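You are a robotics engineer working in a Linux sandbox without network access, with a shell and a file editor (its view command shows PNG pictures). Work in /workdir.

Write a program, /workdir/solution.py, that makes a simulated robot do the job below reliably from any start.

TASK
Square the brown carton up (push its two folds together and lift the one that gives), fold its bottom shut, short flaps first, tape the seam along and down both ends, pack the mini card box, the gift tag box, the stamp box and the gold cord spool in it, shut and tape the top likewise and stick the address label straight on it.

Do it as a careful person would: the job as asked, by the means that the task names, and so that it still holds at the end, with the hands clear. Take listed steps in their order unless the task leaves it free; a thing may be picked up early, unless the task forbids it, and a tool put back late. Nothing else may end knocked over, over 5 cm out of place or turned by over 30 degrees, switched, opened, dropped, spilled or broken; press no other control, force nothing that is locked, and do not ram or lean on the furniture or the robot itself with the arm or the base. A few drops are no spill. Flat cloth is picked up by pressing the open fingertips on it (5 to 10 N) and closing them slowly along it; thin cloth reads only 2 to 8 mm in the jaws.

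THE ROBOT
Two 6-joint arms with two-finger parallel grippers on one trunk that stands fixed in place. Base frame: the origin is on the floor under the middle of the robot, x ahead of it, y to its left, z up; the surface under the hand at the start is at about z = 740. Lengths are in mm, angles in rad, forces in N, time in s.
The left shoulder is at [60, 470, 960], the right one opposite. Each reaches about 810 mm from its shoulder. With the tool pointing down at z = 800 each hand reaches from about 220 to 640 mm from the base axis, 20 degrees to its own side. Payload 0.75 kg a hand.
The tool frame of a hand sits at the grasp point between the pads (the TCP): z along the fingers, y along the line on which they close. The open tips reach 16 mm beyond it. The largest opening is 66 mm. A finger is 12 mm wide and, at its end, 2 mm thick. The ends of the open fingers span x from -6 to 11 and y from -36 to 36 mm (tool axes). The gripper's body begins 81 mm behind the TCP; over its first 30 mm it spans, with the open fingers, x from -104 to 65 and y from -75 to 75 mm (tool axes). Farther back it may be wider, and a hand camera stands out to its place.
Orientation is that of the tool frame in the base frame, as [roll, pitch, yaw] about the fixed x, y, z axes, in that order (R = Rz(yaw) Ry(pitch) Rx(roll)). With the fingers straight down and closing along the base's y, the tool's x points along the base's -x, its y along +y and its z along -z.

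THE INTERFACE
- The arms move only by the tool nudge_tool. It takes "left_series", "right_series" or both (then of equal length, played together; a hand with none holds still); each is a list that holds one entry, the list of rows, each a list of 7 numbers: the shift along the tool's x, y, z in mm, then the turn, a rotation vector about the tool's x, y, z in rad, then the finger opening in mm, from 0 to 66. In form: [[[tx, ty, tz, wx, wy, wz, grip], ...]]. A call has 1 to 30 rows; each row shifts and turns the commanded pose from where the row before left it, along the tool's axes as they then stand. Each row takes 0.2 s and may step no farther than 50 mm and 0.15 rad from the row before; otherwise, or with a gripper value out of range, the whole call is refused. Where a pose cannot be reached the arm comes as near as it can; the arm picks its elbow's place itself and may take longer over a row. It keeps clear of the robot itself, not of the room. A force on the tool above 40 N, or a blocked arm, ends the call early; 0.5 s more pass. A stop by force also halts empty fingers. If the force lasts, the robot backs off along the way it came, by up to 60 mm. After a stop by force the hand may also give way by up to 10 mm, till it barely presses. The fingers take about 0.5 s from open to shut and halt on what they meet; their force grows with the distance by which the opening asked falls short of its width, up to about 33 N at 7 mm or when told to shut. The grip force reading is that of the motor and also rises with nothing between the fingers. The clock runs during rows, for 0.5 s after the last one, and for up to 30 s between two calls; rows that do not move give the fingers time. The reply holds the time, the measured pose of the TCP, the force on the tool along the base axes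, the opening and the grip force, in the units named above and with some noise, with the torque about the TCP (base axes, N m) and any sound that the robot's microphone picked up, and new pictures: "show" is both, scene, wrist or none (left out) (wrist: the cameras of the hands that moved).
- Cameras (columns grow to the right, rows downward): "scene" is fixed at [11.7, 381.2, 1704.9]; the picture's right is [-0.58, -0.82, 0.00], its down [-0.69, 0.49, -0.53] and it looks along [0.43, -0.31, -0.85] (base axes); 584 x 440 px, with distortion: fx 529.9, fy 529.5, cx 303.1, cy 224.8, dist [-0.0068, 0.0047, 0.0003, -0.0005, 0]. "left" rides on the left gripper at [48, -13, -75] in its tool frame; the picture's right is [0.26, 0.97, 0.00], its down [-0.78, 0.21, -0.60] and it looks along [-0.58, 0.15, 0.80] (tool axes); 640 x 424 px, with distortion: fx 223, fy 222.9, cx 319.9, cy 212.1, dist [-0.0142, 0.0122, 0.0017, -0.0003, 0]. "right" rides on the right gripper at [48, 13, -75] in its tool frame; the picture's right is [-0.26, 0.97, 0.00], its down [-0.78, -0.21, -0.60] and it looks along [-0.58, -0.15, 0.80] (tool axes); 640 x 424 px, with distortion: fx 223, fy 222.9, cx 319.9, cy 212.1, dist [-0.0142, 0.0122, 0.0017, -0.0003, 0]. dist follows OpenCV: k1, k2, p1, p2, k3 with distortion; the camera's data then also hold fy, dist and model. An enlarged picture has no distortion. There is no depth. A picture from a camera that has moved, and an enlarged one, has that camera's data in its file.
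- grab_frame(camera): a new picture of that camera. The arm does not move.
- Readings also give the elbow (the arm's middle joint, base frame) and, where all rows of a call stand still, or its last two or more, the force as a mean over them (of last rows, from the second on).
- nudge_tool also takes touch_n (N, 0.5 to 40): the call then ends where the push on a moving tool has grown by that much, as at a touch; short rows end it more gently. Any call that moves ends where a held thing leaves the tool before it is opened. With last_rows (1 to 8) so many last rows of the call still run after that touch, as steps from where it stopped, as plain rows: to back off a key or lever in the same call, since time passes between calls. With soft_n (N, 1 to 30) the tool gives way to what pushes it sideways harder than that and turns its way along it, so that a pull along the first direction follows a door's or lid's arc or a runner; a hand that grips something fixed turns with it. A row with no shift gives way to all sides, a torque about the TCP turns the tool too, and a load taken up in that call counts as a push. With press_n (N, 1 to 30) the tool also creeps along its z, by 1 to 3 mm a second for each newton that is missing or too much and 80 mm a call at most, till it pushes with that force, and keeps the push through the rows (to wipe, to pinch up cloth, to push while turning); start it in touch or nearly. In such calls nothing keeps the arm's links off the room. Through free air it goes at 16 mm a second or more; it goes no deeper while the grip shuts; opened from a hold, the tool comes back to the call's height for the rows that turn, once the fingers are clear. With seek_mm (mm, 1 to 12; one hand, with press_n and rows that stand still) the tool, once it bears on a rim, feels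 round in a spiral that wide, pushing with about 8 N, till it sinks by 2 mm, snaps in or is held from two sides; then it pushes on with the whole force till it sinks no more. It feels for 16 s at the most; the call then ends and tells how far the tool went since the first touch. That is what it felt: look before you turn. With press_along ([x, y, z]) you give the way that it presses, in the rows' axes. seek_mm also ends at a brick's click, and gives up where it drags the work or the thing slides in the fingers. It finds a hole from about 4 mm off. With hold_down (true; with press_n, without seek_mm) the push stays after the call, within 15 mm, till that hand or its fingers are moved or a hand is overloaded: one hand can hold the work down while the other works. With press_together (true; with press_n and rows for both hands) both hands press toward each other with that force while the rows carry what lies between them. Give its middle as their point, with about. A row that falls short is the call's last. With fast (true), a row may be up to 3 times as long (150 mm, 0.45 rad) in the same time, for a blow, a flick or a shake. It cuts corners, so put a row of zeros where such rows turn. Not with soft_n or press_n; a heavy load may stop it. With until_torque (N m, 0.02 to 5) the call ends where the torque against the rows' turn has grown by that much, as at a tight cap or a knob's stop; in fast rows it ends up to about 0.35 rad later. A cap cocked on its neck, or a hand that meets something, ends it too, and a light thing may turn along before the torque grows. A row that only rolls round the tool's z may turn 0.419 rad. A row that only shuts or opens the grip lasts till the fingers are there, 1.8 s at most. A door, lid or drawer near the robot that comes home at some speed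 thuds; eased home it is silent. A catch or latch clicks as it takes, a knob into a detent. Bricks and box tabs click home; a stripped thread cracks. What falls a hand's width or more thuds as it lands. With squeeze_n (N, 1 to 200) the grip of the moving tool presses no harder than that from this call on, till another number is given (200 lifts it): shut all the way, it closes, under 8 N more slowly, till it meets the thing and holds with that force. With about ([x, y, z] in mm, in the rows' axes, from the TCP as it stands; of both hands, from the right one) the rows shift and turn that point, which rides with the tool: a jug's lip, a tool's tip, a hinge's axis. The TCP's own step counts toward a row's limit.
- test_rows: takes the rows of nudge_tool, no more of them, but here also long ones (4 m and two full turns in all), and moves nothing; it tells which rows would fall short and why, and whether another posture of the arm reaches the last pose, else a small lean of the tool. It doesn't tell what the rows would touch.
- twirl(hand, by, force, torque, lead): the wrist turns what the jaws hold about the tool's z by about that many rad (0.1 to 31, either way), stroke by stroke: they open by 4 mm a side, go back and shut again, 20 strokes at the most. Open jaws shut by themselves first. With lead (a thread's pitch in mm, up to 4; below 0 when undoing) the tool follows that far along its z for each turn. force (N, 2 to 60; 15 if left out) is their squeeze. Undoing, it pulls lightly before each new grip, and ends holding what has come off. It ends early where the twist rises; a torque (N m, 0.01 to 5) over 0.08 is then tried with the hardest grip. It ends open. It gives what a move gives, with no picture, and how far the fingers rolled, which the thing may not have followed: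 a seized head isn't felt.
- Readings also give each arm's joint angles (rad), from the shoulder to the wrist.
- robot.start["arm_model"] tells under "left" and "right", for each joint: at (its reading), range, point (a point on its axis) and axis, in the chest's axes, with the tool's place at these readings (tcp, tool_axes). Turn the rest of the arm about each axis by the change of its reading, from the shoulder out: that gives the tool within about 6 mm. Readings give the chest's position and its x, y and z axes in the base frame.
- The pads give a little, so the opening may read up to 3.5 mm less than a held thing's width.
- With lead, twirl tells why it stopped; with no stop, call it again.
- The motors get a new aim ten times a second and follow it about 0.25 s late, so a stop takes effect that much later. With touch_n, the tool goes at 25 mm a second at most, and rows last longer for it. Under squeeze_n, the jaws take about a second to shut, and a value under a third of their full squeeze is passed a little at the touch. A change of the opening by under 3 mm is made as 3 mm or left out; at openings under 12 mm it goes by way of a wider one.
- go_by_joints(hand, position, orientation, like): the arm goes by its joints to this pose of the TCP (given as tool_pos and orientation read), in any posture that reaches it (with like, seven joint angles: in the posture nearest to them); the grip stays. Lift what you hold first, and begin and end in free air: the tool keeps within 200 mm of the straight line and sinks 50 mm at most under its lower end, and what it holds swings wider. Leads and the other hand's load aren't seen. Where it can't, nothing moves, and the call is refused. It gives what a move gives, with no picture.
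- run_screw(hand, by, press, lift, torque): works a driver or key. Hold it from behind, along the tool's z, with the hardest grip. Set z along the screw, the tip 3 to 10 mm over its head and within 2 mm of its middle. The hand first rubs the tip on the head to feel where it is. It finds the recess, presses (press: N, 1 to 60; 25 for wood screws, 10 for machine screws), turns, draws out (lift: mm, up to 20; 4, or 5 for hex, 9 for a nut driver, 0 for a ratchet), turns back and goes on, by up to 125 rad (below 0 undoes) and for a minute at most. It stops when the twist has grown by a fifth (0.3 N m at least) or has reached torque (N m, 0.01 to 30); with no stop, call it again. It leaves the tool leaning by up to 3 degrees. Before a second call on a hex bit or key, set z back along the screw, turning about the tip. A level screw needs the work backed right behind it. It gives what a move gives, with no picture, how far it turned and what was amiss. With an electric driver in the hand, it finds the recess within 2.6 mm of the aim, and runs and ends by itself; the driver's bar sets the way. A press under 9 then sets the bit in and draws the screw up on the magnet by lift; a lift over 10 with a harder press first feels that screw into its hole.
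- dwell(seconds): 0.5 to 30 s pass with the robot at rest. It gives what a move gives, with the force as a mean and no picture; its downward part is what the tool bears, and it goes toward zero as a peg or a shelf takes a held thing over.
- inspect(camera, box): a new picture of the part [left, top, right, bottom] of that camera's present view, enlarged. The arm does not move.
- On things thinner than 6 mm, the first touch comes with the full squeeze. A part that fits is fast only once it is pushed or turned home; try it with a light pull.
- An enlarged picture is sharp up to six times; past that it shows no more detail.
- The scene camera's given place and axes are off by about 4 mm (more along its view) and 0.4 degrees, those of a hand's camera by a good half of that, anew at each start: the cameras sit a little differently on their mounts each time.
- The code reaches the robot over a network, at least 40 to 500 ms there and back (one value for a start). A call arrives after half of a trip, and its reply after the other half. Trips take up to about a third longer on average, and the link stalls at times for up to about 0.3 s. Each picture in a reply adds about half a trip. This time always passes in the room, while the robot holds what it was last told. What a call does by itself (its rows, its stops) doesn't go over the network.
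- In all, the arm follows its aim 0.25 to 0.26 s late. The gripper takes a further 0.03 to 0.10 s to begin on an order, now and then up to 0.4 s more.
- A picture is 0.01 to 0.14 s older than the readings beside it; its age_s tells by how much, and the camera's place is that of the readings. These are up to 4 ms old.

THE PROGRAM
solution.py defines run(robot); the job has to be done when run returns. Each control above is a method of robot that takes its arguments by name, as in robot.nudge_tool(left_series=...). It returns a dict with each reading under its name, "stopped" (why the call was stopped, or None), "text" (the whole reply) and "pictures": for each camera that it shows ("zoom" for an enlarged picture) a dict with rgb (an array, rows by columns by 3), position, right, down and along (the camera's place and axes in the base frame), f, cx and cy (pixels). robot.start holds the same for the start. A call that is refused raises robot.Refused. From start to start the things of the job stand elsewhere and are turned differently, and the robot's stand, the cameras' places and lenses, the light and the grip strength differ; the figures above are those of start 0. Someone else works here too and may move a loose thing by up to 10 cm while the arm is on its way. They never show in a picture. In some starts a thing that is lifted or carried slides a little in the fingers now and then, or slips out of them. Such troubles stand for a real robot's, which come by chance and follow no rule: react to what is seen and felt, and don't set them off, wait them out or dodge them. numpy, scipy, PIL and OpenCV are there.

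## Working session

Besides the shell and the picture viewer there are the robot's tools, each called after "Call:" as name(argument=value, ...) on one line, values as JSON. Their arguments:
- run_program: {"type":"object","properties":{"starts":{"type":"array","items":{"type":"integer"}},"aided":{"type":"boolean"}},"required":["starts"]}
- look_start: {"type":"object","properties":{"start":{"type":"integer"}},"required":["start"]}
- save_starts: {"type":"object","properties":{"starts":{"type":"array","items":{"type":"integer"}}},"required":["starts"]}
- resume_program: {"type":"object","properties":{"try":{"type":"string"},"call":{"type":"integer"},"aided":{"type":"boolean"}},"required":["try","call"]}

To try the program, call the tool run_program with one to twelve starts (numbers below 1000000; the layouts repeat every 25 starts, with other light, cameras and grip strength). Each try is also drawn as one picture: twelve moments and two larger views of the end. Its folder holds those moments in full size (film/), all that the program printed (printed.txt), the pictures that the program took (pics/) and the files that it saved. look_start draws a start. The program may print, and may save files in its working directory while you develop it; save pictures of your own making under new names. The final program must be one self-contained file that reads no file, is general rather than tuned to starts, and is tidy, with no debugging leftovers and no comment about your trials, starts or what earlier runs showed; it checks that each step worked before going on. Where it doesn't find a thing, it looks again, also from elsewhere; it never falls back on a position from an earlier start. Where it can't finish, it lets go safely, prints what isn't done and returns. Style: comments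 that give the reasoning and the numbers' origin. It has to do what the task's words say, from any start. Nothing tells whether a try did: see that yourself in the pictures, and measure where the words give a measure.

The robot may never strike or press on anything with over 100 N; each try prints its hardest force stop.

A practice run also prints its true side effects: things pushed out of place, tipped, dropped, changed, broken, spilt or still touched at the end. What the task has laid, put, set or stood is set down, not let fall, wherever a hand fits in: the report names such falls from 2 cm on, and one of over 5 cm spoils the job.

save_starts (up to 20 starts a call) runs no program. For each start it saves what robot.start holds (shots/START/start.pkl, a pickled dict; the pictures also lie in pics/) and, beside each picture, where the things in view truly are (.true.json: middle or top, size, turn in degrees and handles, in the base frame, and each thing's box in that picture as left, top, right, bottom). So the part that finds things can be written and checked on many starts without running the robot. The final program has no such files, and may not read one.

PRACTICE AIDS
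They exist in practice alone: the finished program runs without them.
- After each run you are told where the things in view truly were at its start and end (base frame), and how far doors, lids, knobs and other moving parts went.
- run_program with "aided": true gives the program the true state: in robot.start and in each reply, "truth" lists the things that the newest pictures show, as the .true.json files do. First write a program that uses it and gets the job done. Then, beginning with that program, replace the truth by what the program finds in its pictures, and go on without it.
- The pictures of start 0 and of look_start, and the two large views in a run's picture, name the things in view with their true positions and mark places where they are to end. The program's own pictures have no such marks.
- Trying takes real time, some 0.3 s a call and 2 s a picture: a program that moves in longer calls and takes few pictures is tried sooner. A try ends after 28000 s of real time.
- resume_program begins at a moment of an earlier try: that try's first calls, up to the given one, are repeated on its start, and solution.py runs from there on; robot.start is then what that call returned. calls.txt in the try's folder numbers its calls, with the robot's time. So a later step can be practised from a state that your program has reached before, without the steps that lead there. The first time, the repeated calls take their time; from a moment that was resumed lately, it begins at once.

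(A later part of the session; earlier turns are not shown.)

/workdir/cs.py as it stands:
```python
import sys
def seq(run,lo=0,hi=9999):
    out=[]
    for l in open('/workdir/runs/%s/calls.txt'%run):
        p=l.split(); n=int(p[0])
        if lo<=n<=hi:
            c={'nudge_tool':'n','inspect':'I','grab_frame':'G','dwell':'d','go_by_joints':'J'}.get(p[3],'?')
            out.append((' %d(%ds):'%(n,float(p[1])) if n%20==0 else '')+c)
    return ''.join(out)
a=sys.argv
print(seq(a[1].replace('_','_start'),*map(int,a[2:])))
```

View /workdir/runs/114_start274/film.png

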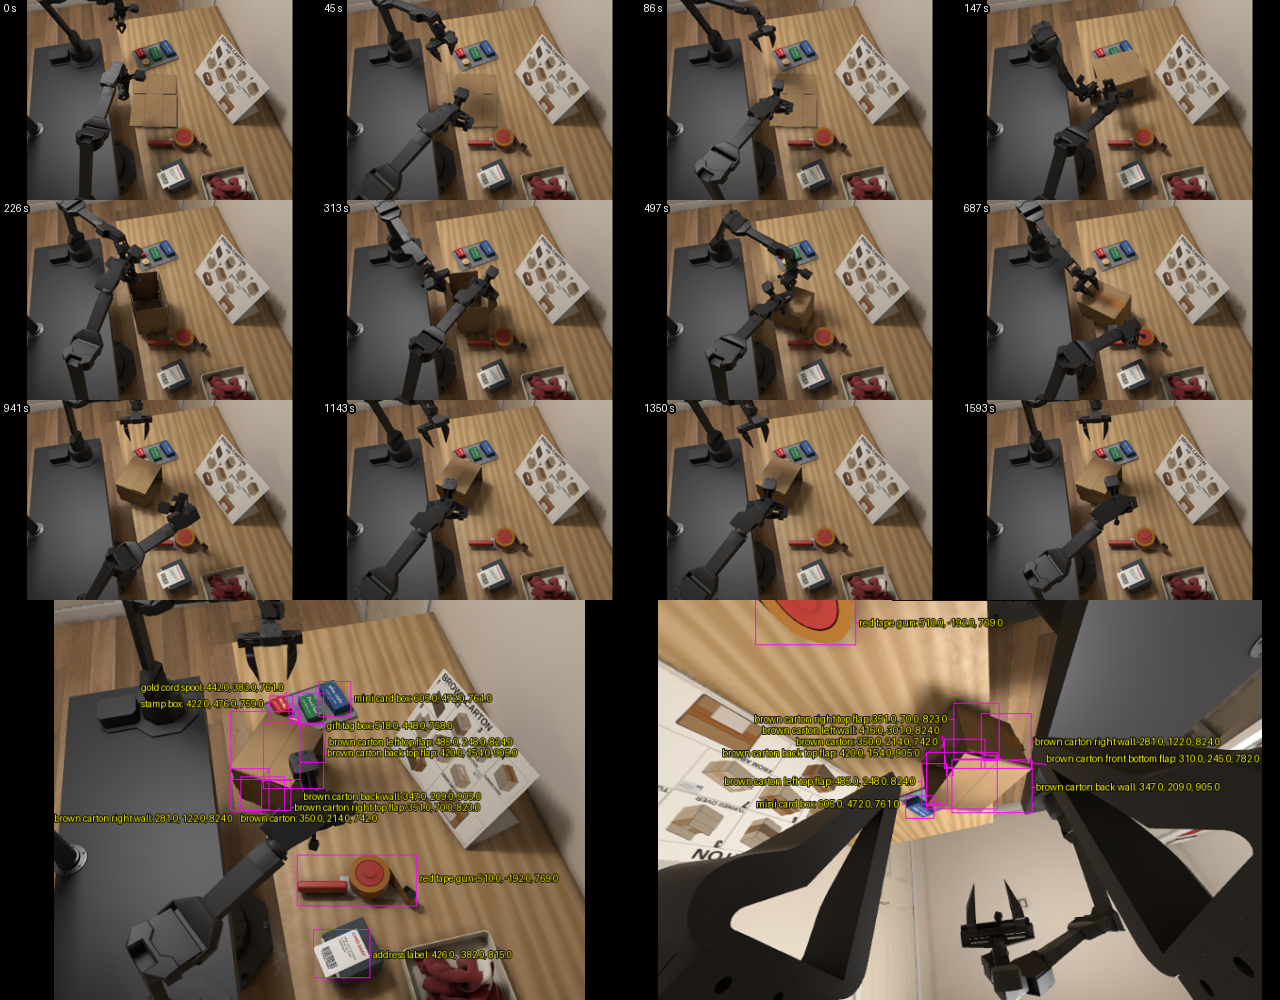

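```bash
cd /workdir; ls; wc -l src/*.py solution.py; python3 cs.py 114_274 436 462
```

```text
b.sh
build.py
calfit.py
calmod.py
cs.py
d1.out
d2.out
dall.py
design.py
dr.py
dry.py
dry.sh
dv.py
e1.py
ed.py
fake.py
final.py
fp.py
index.pkl
lab.py
layouts.pkl
lg.sh
lq.sh
ls.sh
ls_see.py
lt.sh
mont.py
off.py
p1.py
p2.py
p3.py
p4.py
p5.py
p6.py
p7.py
p8.py
p9.py
pics
pl.py
probe.py
q1.py
q2.py
q3.py
q4.py
q5.py
q6.py
q7.py
q8.py
q9.py
r1.py
r2.py
r3.py
r4.py
r5.py
r6.py
r7.py
runs
sagfit.py
sagfit2.py
sh1.py
shots
solution.py
src
src_056
src_087
src_094
src_101
src_103
src_104
src_107
src_109
src_110
src_aided_078
src_prewrap
start0
sv.py
syn.log
syn.py
t1.py
t2.py
t3.py
t4.py
t5.py
t_mask.py
t_strip.py
tails.py
v
wrap.out
wrap.py
   135 src/a_geom.py
    89 src/b_kin.py
   290 src/c_rig.py
   192 src/d_cal.py
   219 src/e_plan.py
   236 src/f_things.py
   353 src/g_see.py
  1336 src/h_job.py
    34 src/x_cal.py
    81 src/x_dev.py
    34 src/x_exp.py
     7 src/x_main.py
    32 src/x_sag.py
   106 src/x_truth.py
  2830 solution.py
  5974 total
Innn 440(763s):nnnnnnnnnnnnnJnnIIII 460(805s):GIn
```

```bash
cd /workdir; cat src/h_job.py | head -700
```

```text
# ---------------------------------------------------------------------------
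# The job.
# ---------------------------------------------------------------------------
TRIES = 5                       # of each step
HOLD_DOWN = 20.0                # N that keep a push on a flap (6 N, 195 mm up) from sliding or tipping the carton
SPRING_BACK = 0.585             # a flap that is let go keeps this share of the angle at which it was held
CREASED = SPRING_BACK * 90      # degrees to which a flap springs back from shut
CARRY = 15.0                    # mm by which the empty carton is lifted to be moved; dragged, the open tube would shear
EMPTY = 12.0                    # jaws nearer than this hold neither the gun's handle (21 mm) nor any of the goods
GUN_MASS, GUN_ON_NOSE = 0.45, 0.25      # kg that the hand bears, in the air and while the gun's nose rests on the table
TAPING_PLACE = (420, -10), -35  # the carton's middle and bearing at which the right arm gets the gun all round it
PACKING_PLACE = (395, 50)       # its middle where the left arm reaches down into it and the right one over its flaps
ROCK = 20 * DEG                 # rolled this far, one corner of a 12 mm fingertip levers the other out of the board
PUSH_REACH = 62.0               # mm from a flap's fold to the fingertips that push it
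# Opening the carton: skew, distance of the fingertip from the fold that stays down, and elevation of the fingers
# (degrees, mm, degrees). The walls spring back by a third, so they are pushed on to 138 degrees.
SWEEP = np.array([[0, 148, 55], [10, 147, 53], [20, 146, 50], [35, 143, 44], [50, 140, 38], [65, 138, 33],
                  [80, 138, 30], [92, 136, 30], [104, 134, 30], [116, 132, 30], [127, 130, 30], [138, 128, 30]], float)


def flap_torque(wall, degrees):
    """N mm that a flap's fold takes when it is slowly bent by this much from its rest."""
    return (42.0, 58.0)[wall % 2] * np.sign(degrees) * min(abs(degrees), 100) ** 0.5


def pinning(C, R, y=-128.5, z=BOARD + 1.5):
    """The shut fingertips on the near edge of the flat carton, whose floor frame is C."""
    return tip_pose(at(C, [22, y, z]), R)


def lifting(C, choice, pressed=False):
    """Tool poses that take the lower finger of the open hand under the right fold, and on through the sweep."""
    place, steep, bearing, side = choice
    poses = []
    for skew, r, elevation in SWEEP:
        elevation = (elevation + steep * max(0, 1 - skew / 50)) * DEG
        z = C[:3, :3] @ (np.cos(elevation) * level(np.pi - bearing * DEG) - np.sin(elevation) * Z)
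        r = r if pressed else max(r, 166 - skew / 8)
        point = [LONG / 2, place, 0 if pressed else 3] + ry(-skew * DEG) @ [r, 0, -BOARD * np.sin(skew * DEG)]
        poses.append(tip_pose(at(C, point), axes(z, y=side * Z)) @ pose([0, side * OPEN / 2, 0]))
    return poses


def pinching(frame, pitch, slant, side):
    """Tool pose for the label in this frame: the pads dip toward its free end and come in at a slant (degrees)."""
    return frame @ turn_about(PINCH, pitch * DEG * Y) @ tip_pose(PINCH, axes(level(slant * DEG), y=side * Z))


def label_place(S, slant):
    """The label's frame in the middle of the right long flap, so turned that the hand comes from the right."""
    return S @ pose([0, -FLAP / 2, 0], rz(np.pi * (slant < 0))) @ pose(-LABEL[0] / 2 * X)


def laying(S, pitch, slant, side):
    """Tool poses that bring the label's free end down and then go round it. They end 16 mm up, with the label curving
    down to the flap in an arc, and 4 mm of slack."""
    p, free = pitch * DEG, LABEL[0] - PINCH[0]
    flat = free - 16 * (p - np.sin(p)) / (1 - np.cos(p)) - 4
    arc = np.linspace([free, p + 0.75 * DROOP * np.cos(p)], [np.hypot(flat, 16), np.arctan2(16, flat)], 4)
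    return [pinching(label_place(S, slant) @ pose([free - r * np.cos(a), 0, r * np.sin(a) + up]), pitch, slant, side)
            for (r, a), up in zip([arc[0], *arc], (30, 0, 0, 0, 0))]


def dabbing(L, R, spots):
    """Tool poses with the fingertips on these spots of the label in the frame L."""
    return [tip_pose(at(L, [*spot, 0]), R) for spot in spots]


# What a hand holds: the arm, the thing's name, its frames on the way up from its place, and the jaws' opening there.
Held = namedtuple("Held", "arm name way opening")


class Workplace:
    """Where things are, how to look at them and how to get about between them."""

    def __init__(self, robot):
        self.rig = Rig(robot)
        self.carton = self.last_seen = None     # the carton as it should be now, and as it was at the last look
        self.places = {}                        # frames of the other things
        # Boxes to keep clear of. The robot's own stand and its arms' feet are as the scene camera shows them.
        feet = [box(pose(y * Y), [0, -98, 0], [158, 98, 945]) for y in (-470, 470)]
        self.things = {"table": [box(HERE, [-300, -1500, TABLE - 200], [1500, 1500, TABLE])],
                       "stand": [box(HERE, [-300, -640, 0], [186, 640, 844])] + feet}
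        self.goods = list(GOODS)                # those that are not packed yet
        self.held = self.grip = None            # grip is the tool's pose in the held thing's frame
        self.gun_home = None                    # where the gun belongs while it is in use
        self.strips = [0, 0]                    # of tape that have run off whole, onto the bottom and the top
        self.label_plan, self.label_laid, self.done = None, False, False

    # -- Getting about ------------------------------------------------------

    def scene(self, carton=None, without=(), more=(), other=None, stub=None):
        """What an arm has to keep clear of; other is (hand, pose or None) for the other arm."""
        carton = carton or self.carton
        boxes = [b for name, some in self.things.items() if name not in without for b in some] + list(more)
        if carton is not None and "carton" not in without:
            boxes += carton.boxes(stub)
        if other is not None:
            arm = self.rig.arms[other[0]]
            other = arm_balls(arm, arm.aim_q if other[1] is None else arm.solve(other[1]))
        return Obstacles(boxes, other)

    def pick(self, hand, options, path, scenes, what, width=0.0, steady=True):
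        _, choice = choose(self.rig.arms[hand], options, path, scenes, width, steady=steady)
        if choice is None:
            raise Trouble("the %s hand has no room to %s" % (hand, what))
        NOTE("pick", what, hand, _, choice)
        if _ > 3: WHY(self.rig.arms[hand], path(choice), scenes, width)
        return choice

    def travel(self, rest=0, **poses):
        """Bring the hands to these poses by free ways: both at once, unless they would meet."""
        rig = self.rig
        goals = {h: rig.arms[h].solve(T) for h, T in poses.items()}
        if len(goals) == 2:
            joints = rig.rows_of(rest, **{h: route(rig.arms[h], q, self.scene()) for h, q in goals.items()})
            (a, radii_a, _), (b, radii_b, _) = (arm_balls(rig.arms[h], joints[h]) for h in HANDS)
            apart = np.array([(cdist(p, q) - radii_a[:, None] - radii_b).min() for p, q in zip(a, b)])
            if apart.min() > min(40, apart[0] - 1, apart[-1] - 1):
                return self.ran(rig.play(joints))
        for h, q in goals.items():
            way = route(rig.arms[h], q, self.scene(other=(opposite(h), None)))
            self.ran(rig.play(rig.rows_of(rest, **{h: way})))

    def ran(self, through):
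        if not through:
            raise Trouble("a move did not run through")

    def move(self, **how):
        self.ran(self.rig.move(**how))

    def approach(self, **poses):
        """Travel to just behind these poses, make sure that the carton is still there, then go in along the fingers."""
        self.travel(rest=1, **{h: within_reach(self.rig.arms[h], T, -55 * T[:3, 2]) for h, T in poses.items()})
        self.confirm()
        self.move(speed=100, rest=1, **poses)

    def withdraw(self, **distances):
        """Draw the hands back along their fingers."""
        self.move(speed=80, **{h: within_reach(arm, arm.aim, -distances[h] * arm.aim[:3, 2])
                               for h, arm in self.rig.arms.items() if h in distances})

    def spots(self, wanted, cartons):
        """Costs and places near the wanted one, best first: cartons(place), the states on the way there, are to keep
        clear of the other things."""
        others = self.scene(without=("table", "stand", "carton"), more=placed(self.places["tape gun"], [GUN_HAND_ROOM]))
        places = [(wanted[0] + x, wanted[1] + y) for x in (-20, 0, 20) for y in range(-60, 81, 10)]

        def cost(place):
            room = min(others.distance(c.outline()).min() for c in cartons(place))
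            return np.linalg.norm(np.subtract(place, wanted) / [25, 40]) + max(0.0, 22 - room) / 3

        return sorted((cost(place), place) for place in places)

    # -- Looking ------------------------------------------------------------

    def vantage(self, hand, target, bearing, elevation=46, distance=410):
        """Tool pose whose camera sees the target past the fingers, from about this bearing and elevation (degrees)."""
        arm = self.rig.arms[hand]

        def viewing(choice):
            b, e, roll = choice
            return [gaze(arm, target + distance * skyward(b, e), target, -17 * DEG, roll * DEG)]

        options = [((b / 25) ** 2 + (e / 12) ** 2 + (roll / 50) ** 2, (bearing + b, elevation + e, roll))
                   for b in range(-40, 41, 10) for e in (-10, 0, 10) for roll in range(-60, 61, 20)]
        scene = self.scene(other=(opposite(hand), None) if self.held else None)     # a laden hand does not make way
        return viewing(self.pick(hand, options, viewing, scene, "look", OPEN))[0]

    def look_from(self, **poses):
        """Travel to these poses and open the fingers, which then hide less."""
        self.travel(**poses)
        self.rig.fingers(rows=3, **dict.fromkeys(poses, OPEN))

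    def sights(self, cameras, points, around=0.0):
        """Pictures that show these points and the table around them."""
        points = np.vstack([points + around * level(a) for a in np.arange(4) * np.pi / 2])
        return [Sight(self.rig.look(name, points), self.rig.arms.values()) for name in cameras]

    def screens(self, *without):
        """What may hide a thing from a camera."""
        boxes = [b for name in self.places if name not in without + ("tray",) for b in self.things.get(name, [])]
        return boxes + (self.carton.boxes() if self.carton and "carton" not in without else [])

    def corners(self, *names):
        return box_corners([b for name in names for b in placed(self.places[name], THINGS[name].bulk)])

    def locate(self, hand, names, reaches=(30, 150, 320, 320)):
        """Look for things where they were last seen; then ever farther around, and from other sides."""
        names, side = list(names), self.rig.arms[hand].chain.side
        for reach, bearing in zip(reaches, (165, 165, 115, 215)):
            points = self.corners(*names)
            self.look_from(**{hand: self.vantage(hand, points.mean(0), bearing * side, 62, min(300 + reach, 480))})
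            sights = self.sights((hand, "scene"), points, reach - 20)
            for name in list(names):
                T, thing = self.places[name], THINGS[name]
                guess = pose([*T[:2, 3], TABLE + thing.height], rz(heading(T[:3, 0])))
                T = find(sights, thing, guess, self.screens(*names), reach)
                if T is not None:
                    self.places[name], self.things[name] = T, placed(T, thing.bulk)
                    names.remove(name)
            if not names:
                return
        raise Trouble("the cameras do not find the " + " or the ".join(names))

    def unmoved(self, name, sights):
        """The exact frame of a thing that a hand is about to touch. Someone may have moved it since the last look."""
        if name == "carton":
            thing, T, step = self.carton.thing(), pose(self.carton.T[:3, 3]), 12.0
        else:
            thing, T, step = THINGS[name], self.places[name], 6.0
        for reach, turns in ((0, [0]), (110, [-12, 0, 12])):
            F, share, _ = match(sights, thing._replace(turns=turns), T, self.screens(name), reach, step)
            if share > SURE:
                break
        NOTE("unmoved", name, share, np.round(F[:3, 3] - T[:3, 3]), gap(F, T)[1] / DEG)
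        if share < GONE or gap(F, T) @ np.array([1, 80]) > 15:      # the open jaws leave about 15 mm on each side
            raise Trouble("the %s has moved" % name)
        return F

    def confirm(self):
        self.unmoved("carton", self.sights(CAMERAS, self.carton.outline()))

    def seek_carton(self, reach=140):
        """Search for the carton in what the cameras show now. Tells whether it was found."""
        sights = self.sights(CAMERAS, self.carton.outline(), reach)
        likely = list(dict.fromkeys([self.carton, self.last_seen or self.carton]))
        for guesses in (likely, likely + [mishap for carton in likely for mishap in carton.mishaps()]):
            carton, _, share = search_carton(sights, guesses, self.screens("carton"), reach)
            NOTE("seek", share)
            if share > FOUND + 0.08 * (guesses is likely):
                self.carton = self.last_seen = carton
                return True
        return False

    def see_carton(self, right=(-112,)):
        """Measure the carton, with the free hands up and out at their sides; right is the right hand's vantage.

        Returns what the cameras see from there.
        """
        hands = [h for h in HANDS if not (self.held and self.held.arm.name == h)]
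        for round_ in (0, 0, 35, -25):
            target = self.carton.middle() + 35 * self.carton.T[:3, 2]
            places = {"left": (112 + round_,), "right": (right[0] - round_, *right[1:])}
            self.look_from(**{h: self.vantage(h, target, *places[h]) for h in hands})
            sights = self.sights(CAMERAS, self.carton.outline())
            carton, _, share = fit_carton(sights, self.carton, self.screens("carton"))
            NOTE("fit", _, share)
            if share > FOUND:
                self.carton = self.last_seen = carton
                return sights
            self.seek_carton()
        raise Trouble("the cameras do not find the carton")

    def survey(self):
        """Calibrate, and find everything: the flat carton in the middle, and the supplies on each arm's side of it."""
        rig, self.places = self.rig, {}
        leaflet, views, tracks = calibrate(rig)
        self.things["leaflet"] = [leaflet]
        # The searches begin in the middle of the hands' reach, and cover all of it.
        self.carton = lying_carton(pose([450, 50, TABLE], rz(-np.pi / 2)), FLAT)
        for bearing, elevation, distance, reach in ((125, 55, 500, 200), (155, 45, 380, 20), (90, 50, 400, 20)):
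            self.look_from(**{h: self.vantage(h, self.carton.middle(), bearing * arm.chain.side, elevation, distance)
< truncated lines 265-456 >
...      last, = lying(self.spots((505, -10), lying)[0][1])
        landing = [last.but(T=last.T @ turn_about(edge, axis * (a - np.pi / 2)))
                   for a in np.linspace(hang - 6 * DEG, np.pi / 2, 4)]
        hanging = at(landing[0].T, pivot) - 0.3 * (at(last.T, pivot) - at(landing[0].T, pivot))
        cartons = [carton]
        for s in np.linspace(0, 1, 7)[1:]:
            R = rz(s * s * spin) @ carton.T[:3, :3] @ rot(axis * s * hang)
            way = (1 - s * s) * at(carton.T, pivot) + s * s * hanging
            cartons.append(carton.but(T=pose(way - R @ pivot, R)).on_table(14 * (s > 0.6)))
        cartons += landing
        walls, scenes = self.facing(0, *cartons), [self.scene(c) for c in cartons]
        turns = [np.arctan2(c.T[2, :3] @ rising, c.T[2, :3] @ up) for c in cartons]

        def holding(hand, choice, off=0.0):
            round_, tilt, slant, side = choice
            poses = []
            for c, turn in zip(cartons, turns):
                n = c.wall(walls[hand])[:3, 0]
                point = at(c.T, pivot)
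                point = point + n * (n @ (c.wall(walls[hand])[:3, 3] - point) + BOARD / 2 + off)
                followed = np.clip(1.2 * (turn - 22 * DEG), 0, 50 * DEG)    # of the carton's turn, by the hand
                free = c.T[:3, :3] @ rot(-axis * (round_ * DEG + turn - followed)) @ up
                across = np.sin(tilt * DEG) * free - np.cos(tilt * DEG) * n
                z = rot(across * slant * DEG) @ (-np.cos(tilt * DEG) * free - np.sin(tilt * DEG) * n)
                poses.append(tip_pose(point + across * OPEN / 2, axes(z, y=side * across)))
            return poses

        options = [(((a - 25) / 60) ** 2 + (slant / 25) ** 2 + abs(tilt - 42) / 20, (a, tilt, slant, side))
                   for a in range(-15, 66, 10) for tilt in (42, 50) for slant in (-30, -15, 0, 15, 30)
                   for side in (1, -1)]
        choices = {h: self.pick(h, options, lambda c: holding(h, c, 3), scenes, "take hold of the carton", OPEN)
                   for h in HANDS}
        rig.left.grip = rig.right.grip = OPEN
        self.approach(**{h: holding(h, c, 8)[0] for h, c in choices.items()})
        rig.settle(*HANDS, tries=1)
        paths = {h: [rig.arms[h].pressing(T, -7 * c.wall(walls[h])[:3, 0], [0, -choice[-1] * OPEN / 2, TIP])
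                     for T, c in zip(holding(h, choice), cartons)] for h, choice in choices.items()}
        self.move(speed=30, rest=1, **{h: p[0] for h, p in paths.items()})
        self.move(speed=80, rest=1, **{h: p[1:] for h, p in paths.items()})
        self.carton = last
        away = {h: holding(h, c, 10)[-1] for h, c in choices.items()}
        self.move(speed=60, **{h: [T, T @ pose(-40 * Z)] for h, T in away.items()})
        self.see_carton()

    def steer(self, spots, states, walls):
        """Take the carton by the flap of one of these walls through states(place), with the hand and to the place that
        suit best."""
        rig, best, hand = self.rig, np.inf, None
        for rough, place in spots:
            for h, wall in product(HANDS, walls if rough + 1.5 < best else ()):
                way = states(place)
                cost, found = self.plan({h: self.pinch(wall, (0, 20, -20, 40, -40, 60, -60), way)}, way, [wall])
                if found and rough + cost < best:
                    best, hand, paths, cartons = rough + cost, h, found, way
        if hand is None:
            raise Trouble("the hands have no room to take the carton by a flap")
        poses = paths[hand]
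        rig.arms[hand].grip = 36
        self.approach(**{hand: poses[0]})
        rig.settle(hand, tries=1)
        rig.fingers(squeeze=18, rows=6, **{hand: 0})
        self.move(speed=90, rest=1, **{hand: poses[1:]})
        self.carton = cartons[-1]
        rig.fingers(**{hand: 36})
        self.withdraw(**{hand: 55})
        self.see_carton()

    def stand_up(self):
        """Raise the lying carton by its upper flap, so that this end comes on top. Its lowest edge would wedge on the
        table as it passes under the hand, so it is lifted clear by then."""
        carton = self.carton
        axis, spin = unit(np.cross(carton.T[:3, 2], Z)), wrap(2 * heading(carton.T[:3, 0]) - np.pi) / -2

        def raising(place):
            shift, cartons = np.r_[place - carton.T[:2, 3], 0], []
            for s in np.linspace(0, 1, 10):
                T = pose(carton.T[:3, 3] + s * shift, rz(s * spin) @ rot(axis * s * np.pi / 2) @ carton.T[:3, :3])
                cartons.append(carton.but(T=T).on_table(np.interp(s, [0.2, 0.45], [0, CARRY])))
            return cartons + [cartons[-1].on_table(2)]

        self.steer(self.spots((420, carton.T[1, 3]), lambda place: raising(place)[3::3]), raising,
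                   [1 if carton.T[2, 1] > 0 else 3])

    def swing(self, wanted, bearing, slack=1.0):
        """Turn and shift the standing carton by one of its long flaps, till its length lies along the bearing
        (degrees). With goods in it, it is too heavy for the flap and stays on the table."""
        T = self.carton.T
        spin, lift = wrap(2 * (bearing * DEG - heading(T[:3, 0]))) / 2, CARRY if len(self.goods) == len(GOODS) else 3

        def swinging(place):
            shift = np.r_[place - T[:2, 3], 0]
            return [self.carton.but(T=pose(T[:3, 3] + s * shift + up * Z, rz(s * spin) @ T[:3, :3]))
                    for s, up in zip([0, 0.02, 0.25, 0.5, 0.75, 1, 1], [0, lift, lift, lift, lift, lift, 2])]

        spots = self.spots(wanted, lambda place: swinging(place)[2::2])
        misplaced = np.linalg.norm(spots[0][1] - T[:2, 3]) > 18 * slack or abs(spin) > 6 * DEG * slack
        # A tube that the table's friction holds askew springs back when it is lifted.
        if misplaced or abs(self.carton.skew - np.pi / 2) > 10 * DEG:
            self.steer(spots, swinging, (1, 3))

    # -- Flaps --------------------------------------------------------------

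    def pinch(self, wall, asides, cartons):
        """Options and path for holding a flap between the pads while the carton passes through these states."""
        def path(choice):
            aside, slant, side = choice
            return [c.flap(wall) @ pose([0, aside, FLAP - 10], axes(rx(slant * DEG) @ -Z, y=side * X)) for c in cartons]

        return [(((aside - asides[0]) / 50) ** 2 + (slant / 45) ** 2, (aside, slant, side))
                for aside in asides for slant in range(-50, 51, 10) for side in (1, -1)], path

    def push(self, wall, asides, cartons):
        """Options and path for keeping the shut fingertips on a flap while it goes through these states."""
        angles = np.array([c.folds[0, wall] for c in cartons]) / DEG
        inward, W = np.sign(angles[-1] - angles[0]), cartons[0].wall(wall)[:3, :3]

        def path(choice):
            R, rise, aside = choice
            return [tip_pose(at(c.flap(wall), [inward * (BOARD / 2 + 2 + 8 * (a == angles[0])), aside, PUSH_REACH]),
                             rot(-W[:, 1] * rise * DEG * (a - angles[0]) / (angles[-1] - angles[0])) @ R)
                    for c, a in zip(cartons, angles)]

        # A finger's sides spread by 21 degrees, so it must lean more than that from the flap to touch with its tip.
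        lean = -15 if inward < 0 else 38 - angles[0] / (2 if angles[0] < 0 else 3)
        return [(cost + abs(rise) / 100 + k / 3, (R, rise, aside))
                for cost, R in stances(W @ [-np.tan(lean * DEG), -asides[0] / 80, -1], 30, step=15)
                for rise in ((0, -20) if inward < 0 else (0, 20, 35)) for k, aside in enumerate(asides)], path

    def bear(self, wall, asides, cartons):
        """As push, for holding the carton fast through a flap that comes to lie on the goods."""
        def path(choice):
            R, aside = choice
            return [tip_pose(at(c.flap(wall), [BOARD / 2 + 8 * (c is cartons[0]), aside, 46]), R) for c in cartons]

        return [(cost + k / 3, (R, aside))
                for cost, R in gripping(cartons[-1].flap(wall)[:3, 0]) for k, aside in enumerate(asides)], path

    def plan(self, tasks, cartons, walls):
        """Cost and tool poses for the tasks (options and path) of one or both hands, each on the flap of its wall."""
        arms = self.rig.arms
        whole = {h: (options, lambda choice, path=path: [path(choice)[0] @ pose(-55 * Z)] + path(choice),
                     [self.scene(c, stub=wall) for c in cartons[:1] + cartons])
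                 for (h, (options, path)), wall in zip(tasks.items(), walls)}
        if len(tasks) == 2:
            cost, choices = choose_both(arms, whole, 15.0)
        else:
            (hand, (*task, scenes)), = whole.items()
            idle = arms[opposite(hand)]
            cost, choice = choose(arms[hand], *task, [scene.beside(arm_balls(idle, idle.q)) for scene in scenes], 15.0)
            choices = choice and {hand: choice}
        NOTE("plan", walls, cost, *(choices or {}).items())
        return cost, choices and {h: tasks[h][1](choice) for h, choice in choices.items()}

    def bend(self, *alternatives):
        """Bend flaps by the best of the alternatives, and return the hands' paths. An alternative has, for one or both
        hands, the method (pinch, bear or push), the wall, the angles (degrees) and the places along the flap.

        The carton slides more easily than a flap bends, so a hand that pinches or bears takes up the other one's push,
        and a hand whose flap lies shut holds the carton down through it.
        """
        rig, carton, plans = self.rig, self.carton, []
        for moves in alternatives:
            walls = [wall for _, wall, _, _ in moves.values()]
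            cartons = [carton.but(folds=dict(zip(walls, step)))
                       for step in np.transpose([angles for _, _, angles, _ in moves.values()]) * DEG]
            tasks = {h: method(wall, asides, cartons) for h, (method, wall, _, asides) in moves.items()}
            plans.append((*self.plan(tasks, cartons, walls), moves, cartons))
        _, paths, moves, cartons = min(plans, key=lambda plan: plan[0])
        if paths is None:
            raise Trouble("the hands have no room to fold the flaps")
        forces, pinchers = {}, [h for h in moves if moves[h][0] == self.pinch]
        for h, (_, wall, angles, _) in moves.items():
            forces[h] = np.array([0 * Z if a == angles[0] else -HOLD_DOWN * Z if a == angles[-1] > 90 else
                                  -flap_torque(wall, a - carton.folds[0, wall] / DEG) / PUSH_REACH * c.flap(wall)[:3, 0]
                                  for a, c in zip(angles, cartons)])
            rig.arms[h].grip = 36 if h in pinchers else 0
        for h in moves:
            if moves[h][0] != self.push:
                forces[h][:, :2] = -forces[opposite(h)][:, :2]
        self.approach(**{h: p[0] for h, p in paths.items()})
        for h in pinchers:
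            forces[h][:, 2] = -4
            rig.settle(h, tries=1)
            rig.fingers(squeeze=30, rows=6, **{h: 0})
        aims = {h: [rig.arms[h].pressing(*pair) for pair in zip(p, forces[h])][1:] for h, p in paths.items()}
        self.move(speed=28, rest=15, **aims)
        self.carton = cartons[-1]
        return paths

    def let_go(self, paths, walls):
        """Let bent flaps spring back, which they do by about four tenths."""
        self.move(speed=70, **{h: [p[-3], shifted(p[-3] @ pose(-25 * Z), 45 * Z)] for h, p in paths.items()})
        self.carton = self.carton.but(folds={wall: SPRING_BACK * self.carton.folds[0, wall] for wall in walls})
        self.see_carton()

    def face_robot(self, slack):
        """Stand the carton across, where both hands reach over its flaps; to be packed, nearer to the goods."""
        self.swing(PACKING_PLACE if self.carton.taped[1] else (400, 0), -90, slack)

    def flare(self):
        """Bend the long flaps out of the hands' way: the near one between the pads, the far one from inside."""
        self.face_robot(1)
        near, far = (3, 1) if self.carton.T[0, 1] > 0 else (1, 3)
        rest = self.carton.folds[0] / DEG
        pulled = np.linspace(rest[near], -48, 5)
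        pushed = np.r_[rest[far] + 10, np.linspace(rest[far], -48, 5)[1:]]
        paths = self.bend(*({a: (self.pinch, near, pulled, [0, 20, -20]), b: (self.push, far, pushed, [0, 20, -20])}
                            for a, b in (HANDS, HANDS[::-1])))
        self.move(speed=70, **{h: p[-3] for h, p in paths.items()})
        self.rig.fingers(**dict.fromkeys(HANDS, 20))
        self.let_go(paths, (1, 3))

    def plan_short(self, hand, held, first, second):
        """Cost, the holder's pose, the other hand's poses at these angles, and the lever of its second push."""
        carton, holder, wall = self.carton, opposite(hand), self.facing(0)[hand]
        W, corner = carton.wall(wall)[:3, :3], 1 if held == (wall + 1) % 4 else -1
        holding = self.pinch(held, [corner * a for a in (70, 55, 40)], [carton])
        cost, hold = self.plan({holder: holding}, [carton], [held])
        if hold is None:
            return np.inf, None, None, None
        # The open tube gives way by 10 degrees, till the flap comes down between the long walls and squares it.
        giving = carton.skew - corner * 10 * DEG * (carton.folds[1, 1] < 1)
        skews = np.r_[np.interp(first, [0, 15, 60, 100], [carton.skew, giving, giving, np.pi / 2]),
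                      [np.pi / 2] * len(second)]
        cartons = [carton.sheared(skew, held).but(folds={wall: a * DEG}) for skew, a in zip(skews, first + second)]
        scenes = [self.scene(c, more=[box(c.flap(i), [-10, -LONG / 2, 30], [10, LONG / 2, FLAP + 8]) for i in (1, 3)],
                             other=(holder, hold[holder][0])) for c in cartons]

        def pushing(choice):
            lean, twist, aside, reach = choice
            poses = []
            for c, (y, z) in zip(cartons, [(64, 68)] * len(first) + [(aside, reach)] * len(second)):
                inward = np.interp(c.folds[0, wall] / DEG, [0, 149], [32, 0])
                R = axes(W @ [-np.tan(inward * DEG), corner * np.tan(lean * DEG), -1], y=rz(twist * DEG) @ W[:, 0])
                poses.append(tip_pose(at(c.flap(wall), [BOARD / 2 + 2, corner * y, z]), R))
            return poses

        options = [(abs(lean - 15) / 30 + (50 - aside) / 30 + (58 - reach) / 12, (lean, twist + half, aside, reach))
                   for lean in range(5, 31, 5) for twist in range(-45, 46, 15) for half in (0, 180)
                   for aside in (50, 42, 34) for reach in (58, 52, 46)]
        more, choice = choose(self.rig.arms[hand], options, pushing, scenes, 0.0)
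        more -= 5 * W[:, 0] @ carton.wall(held)[:3, 0]      # at a narrow corner the flap would jam on the held one
        NOTE("short", hand, held, cost, more, choice)
        return (cost + more, hold[holder][0], pushing(choice), choice[-1]) if choice else (np.inf, None, None, None)
```

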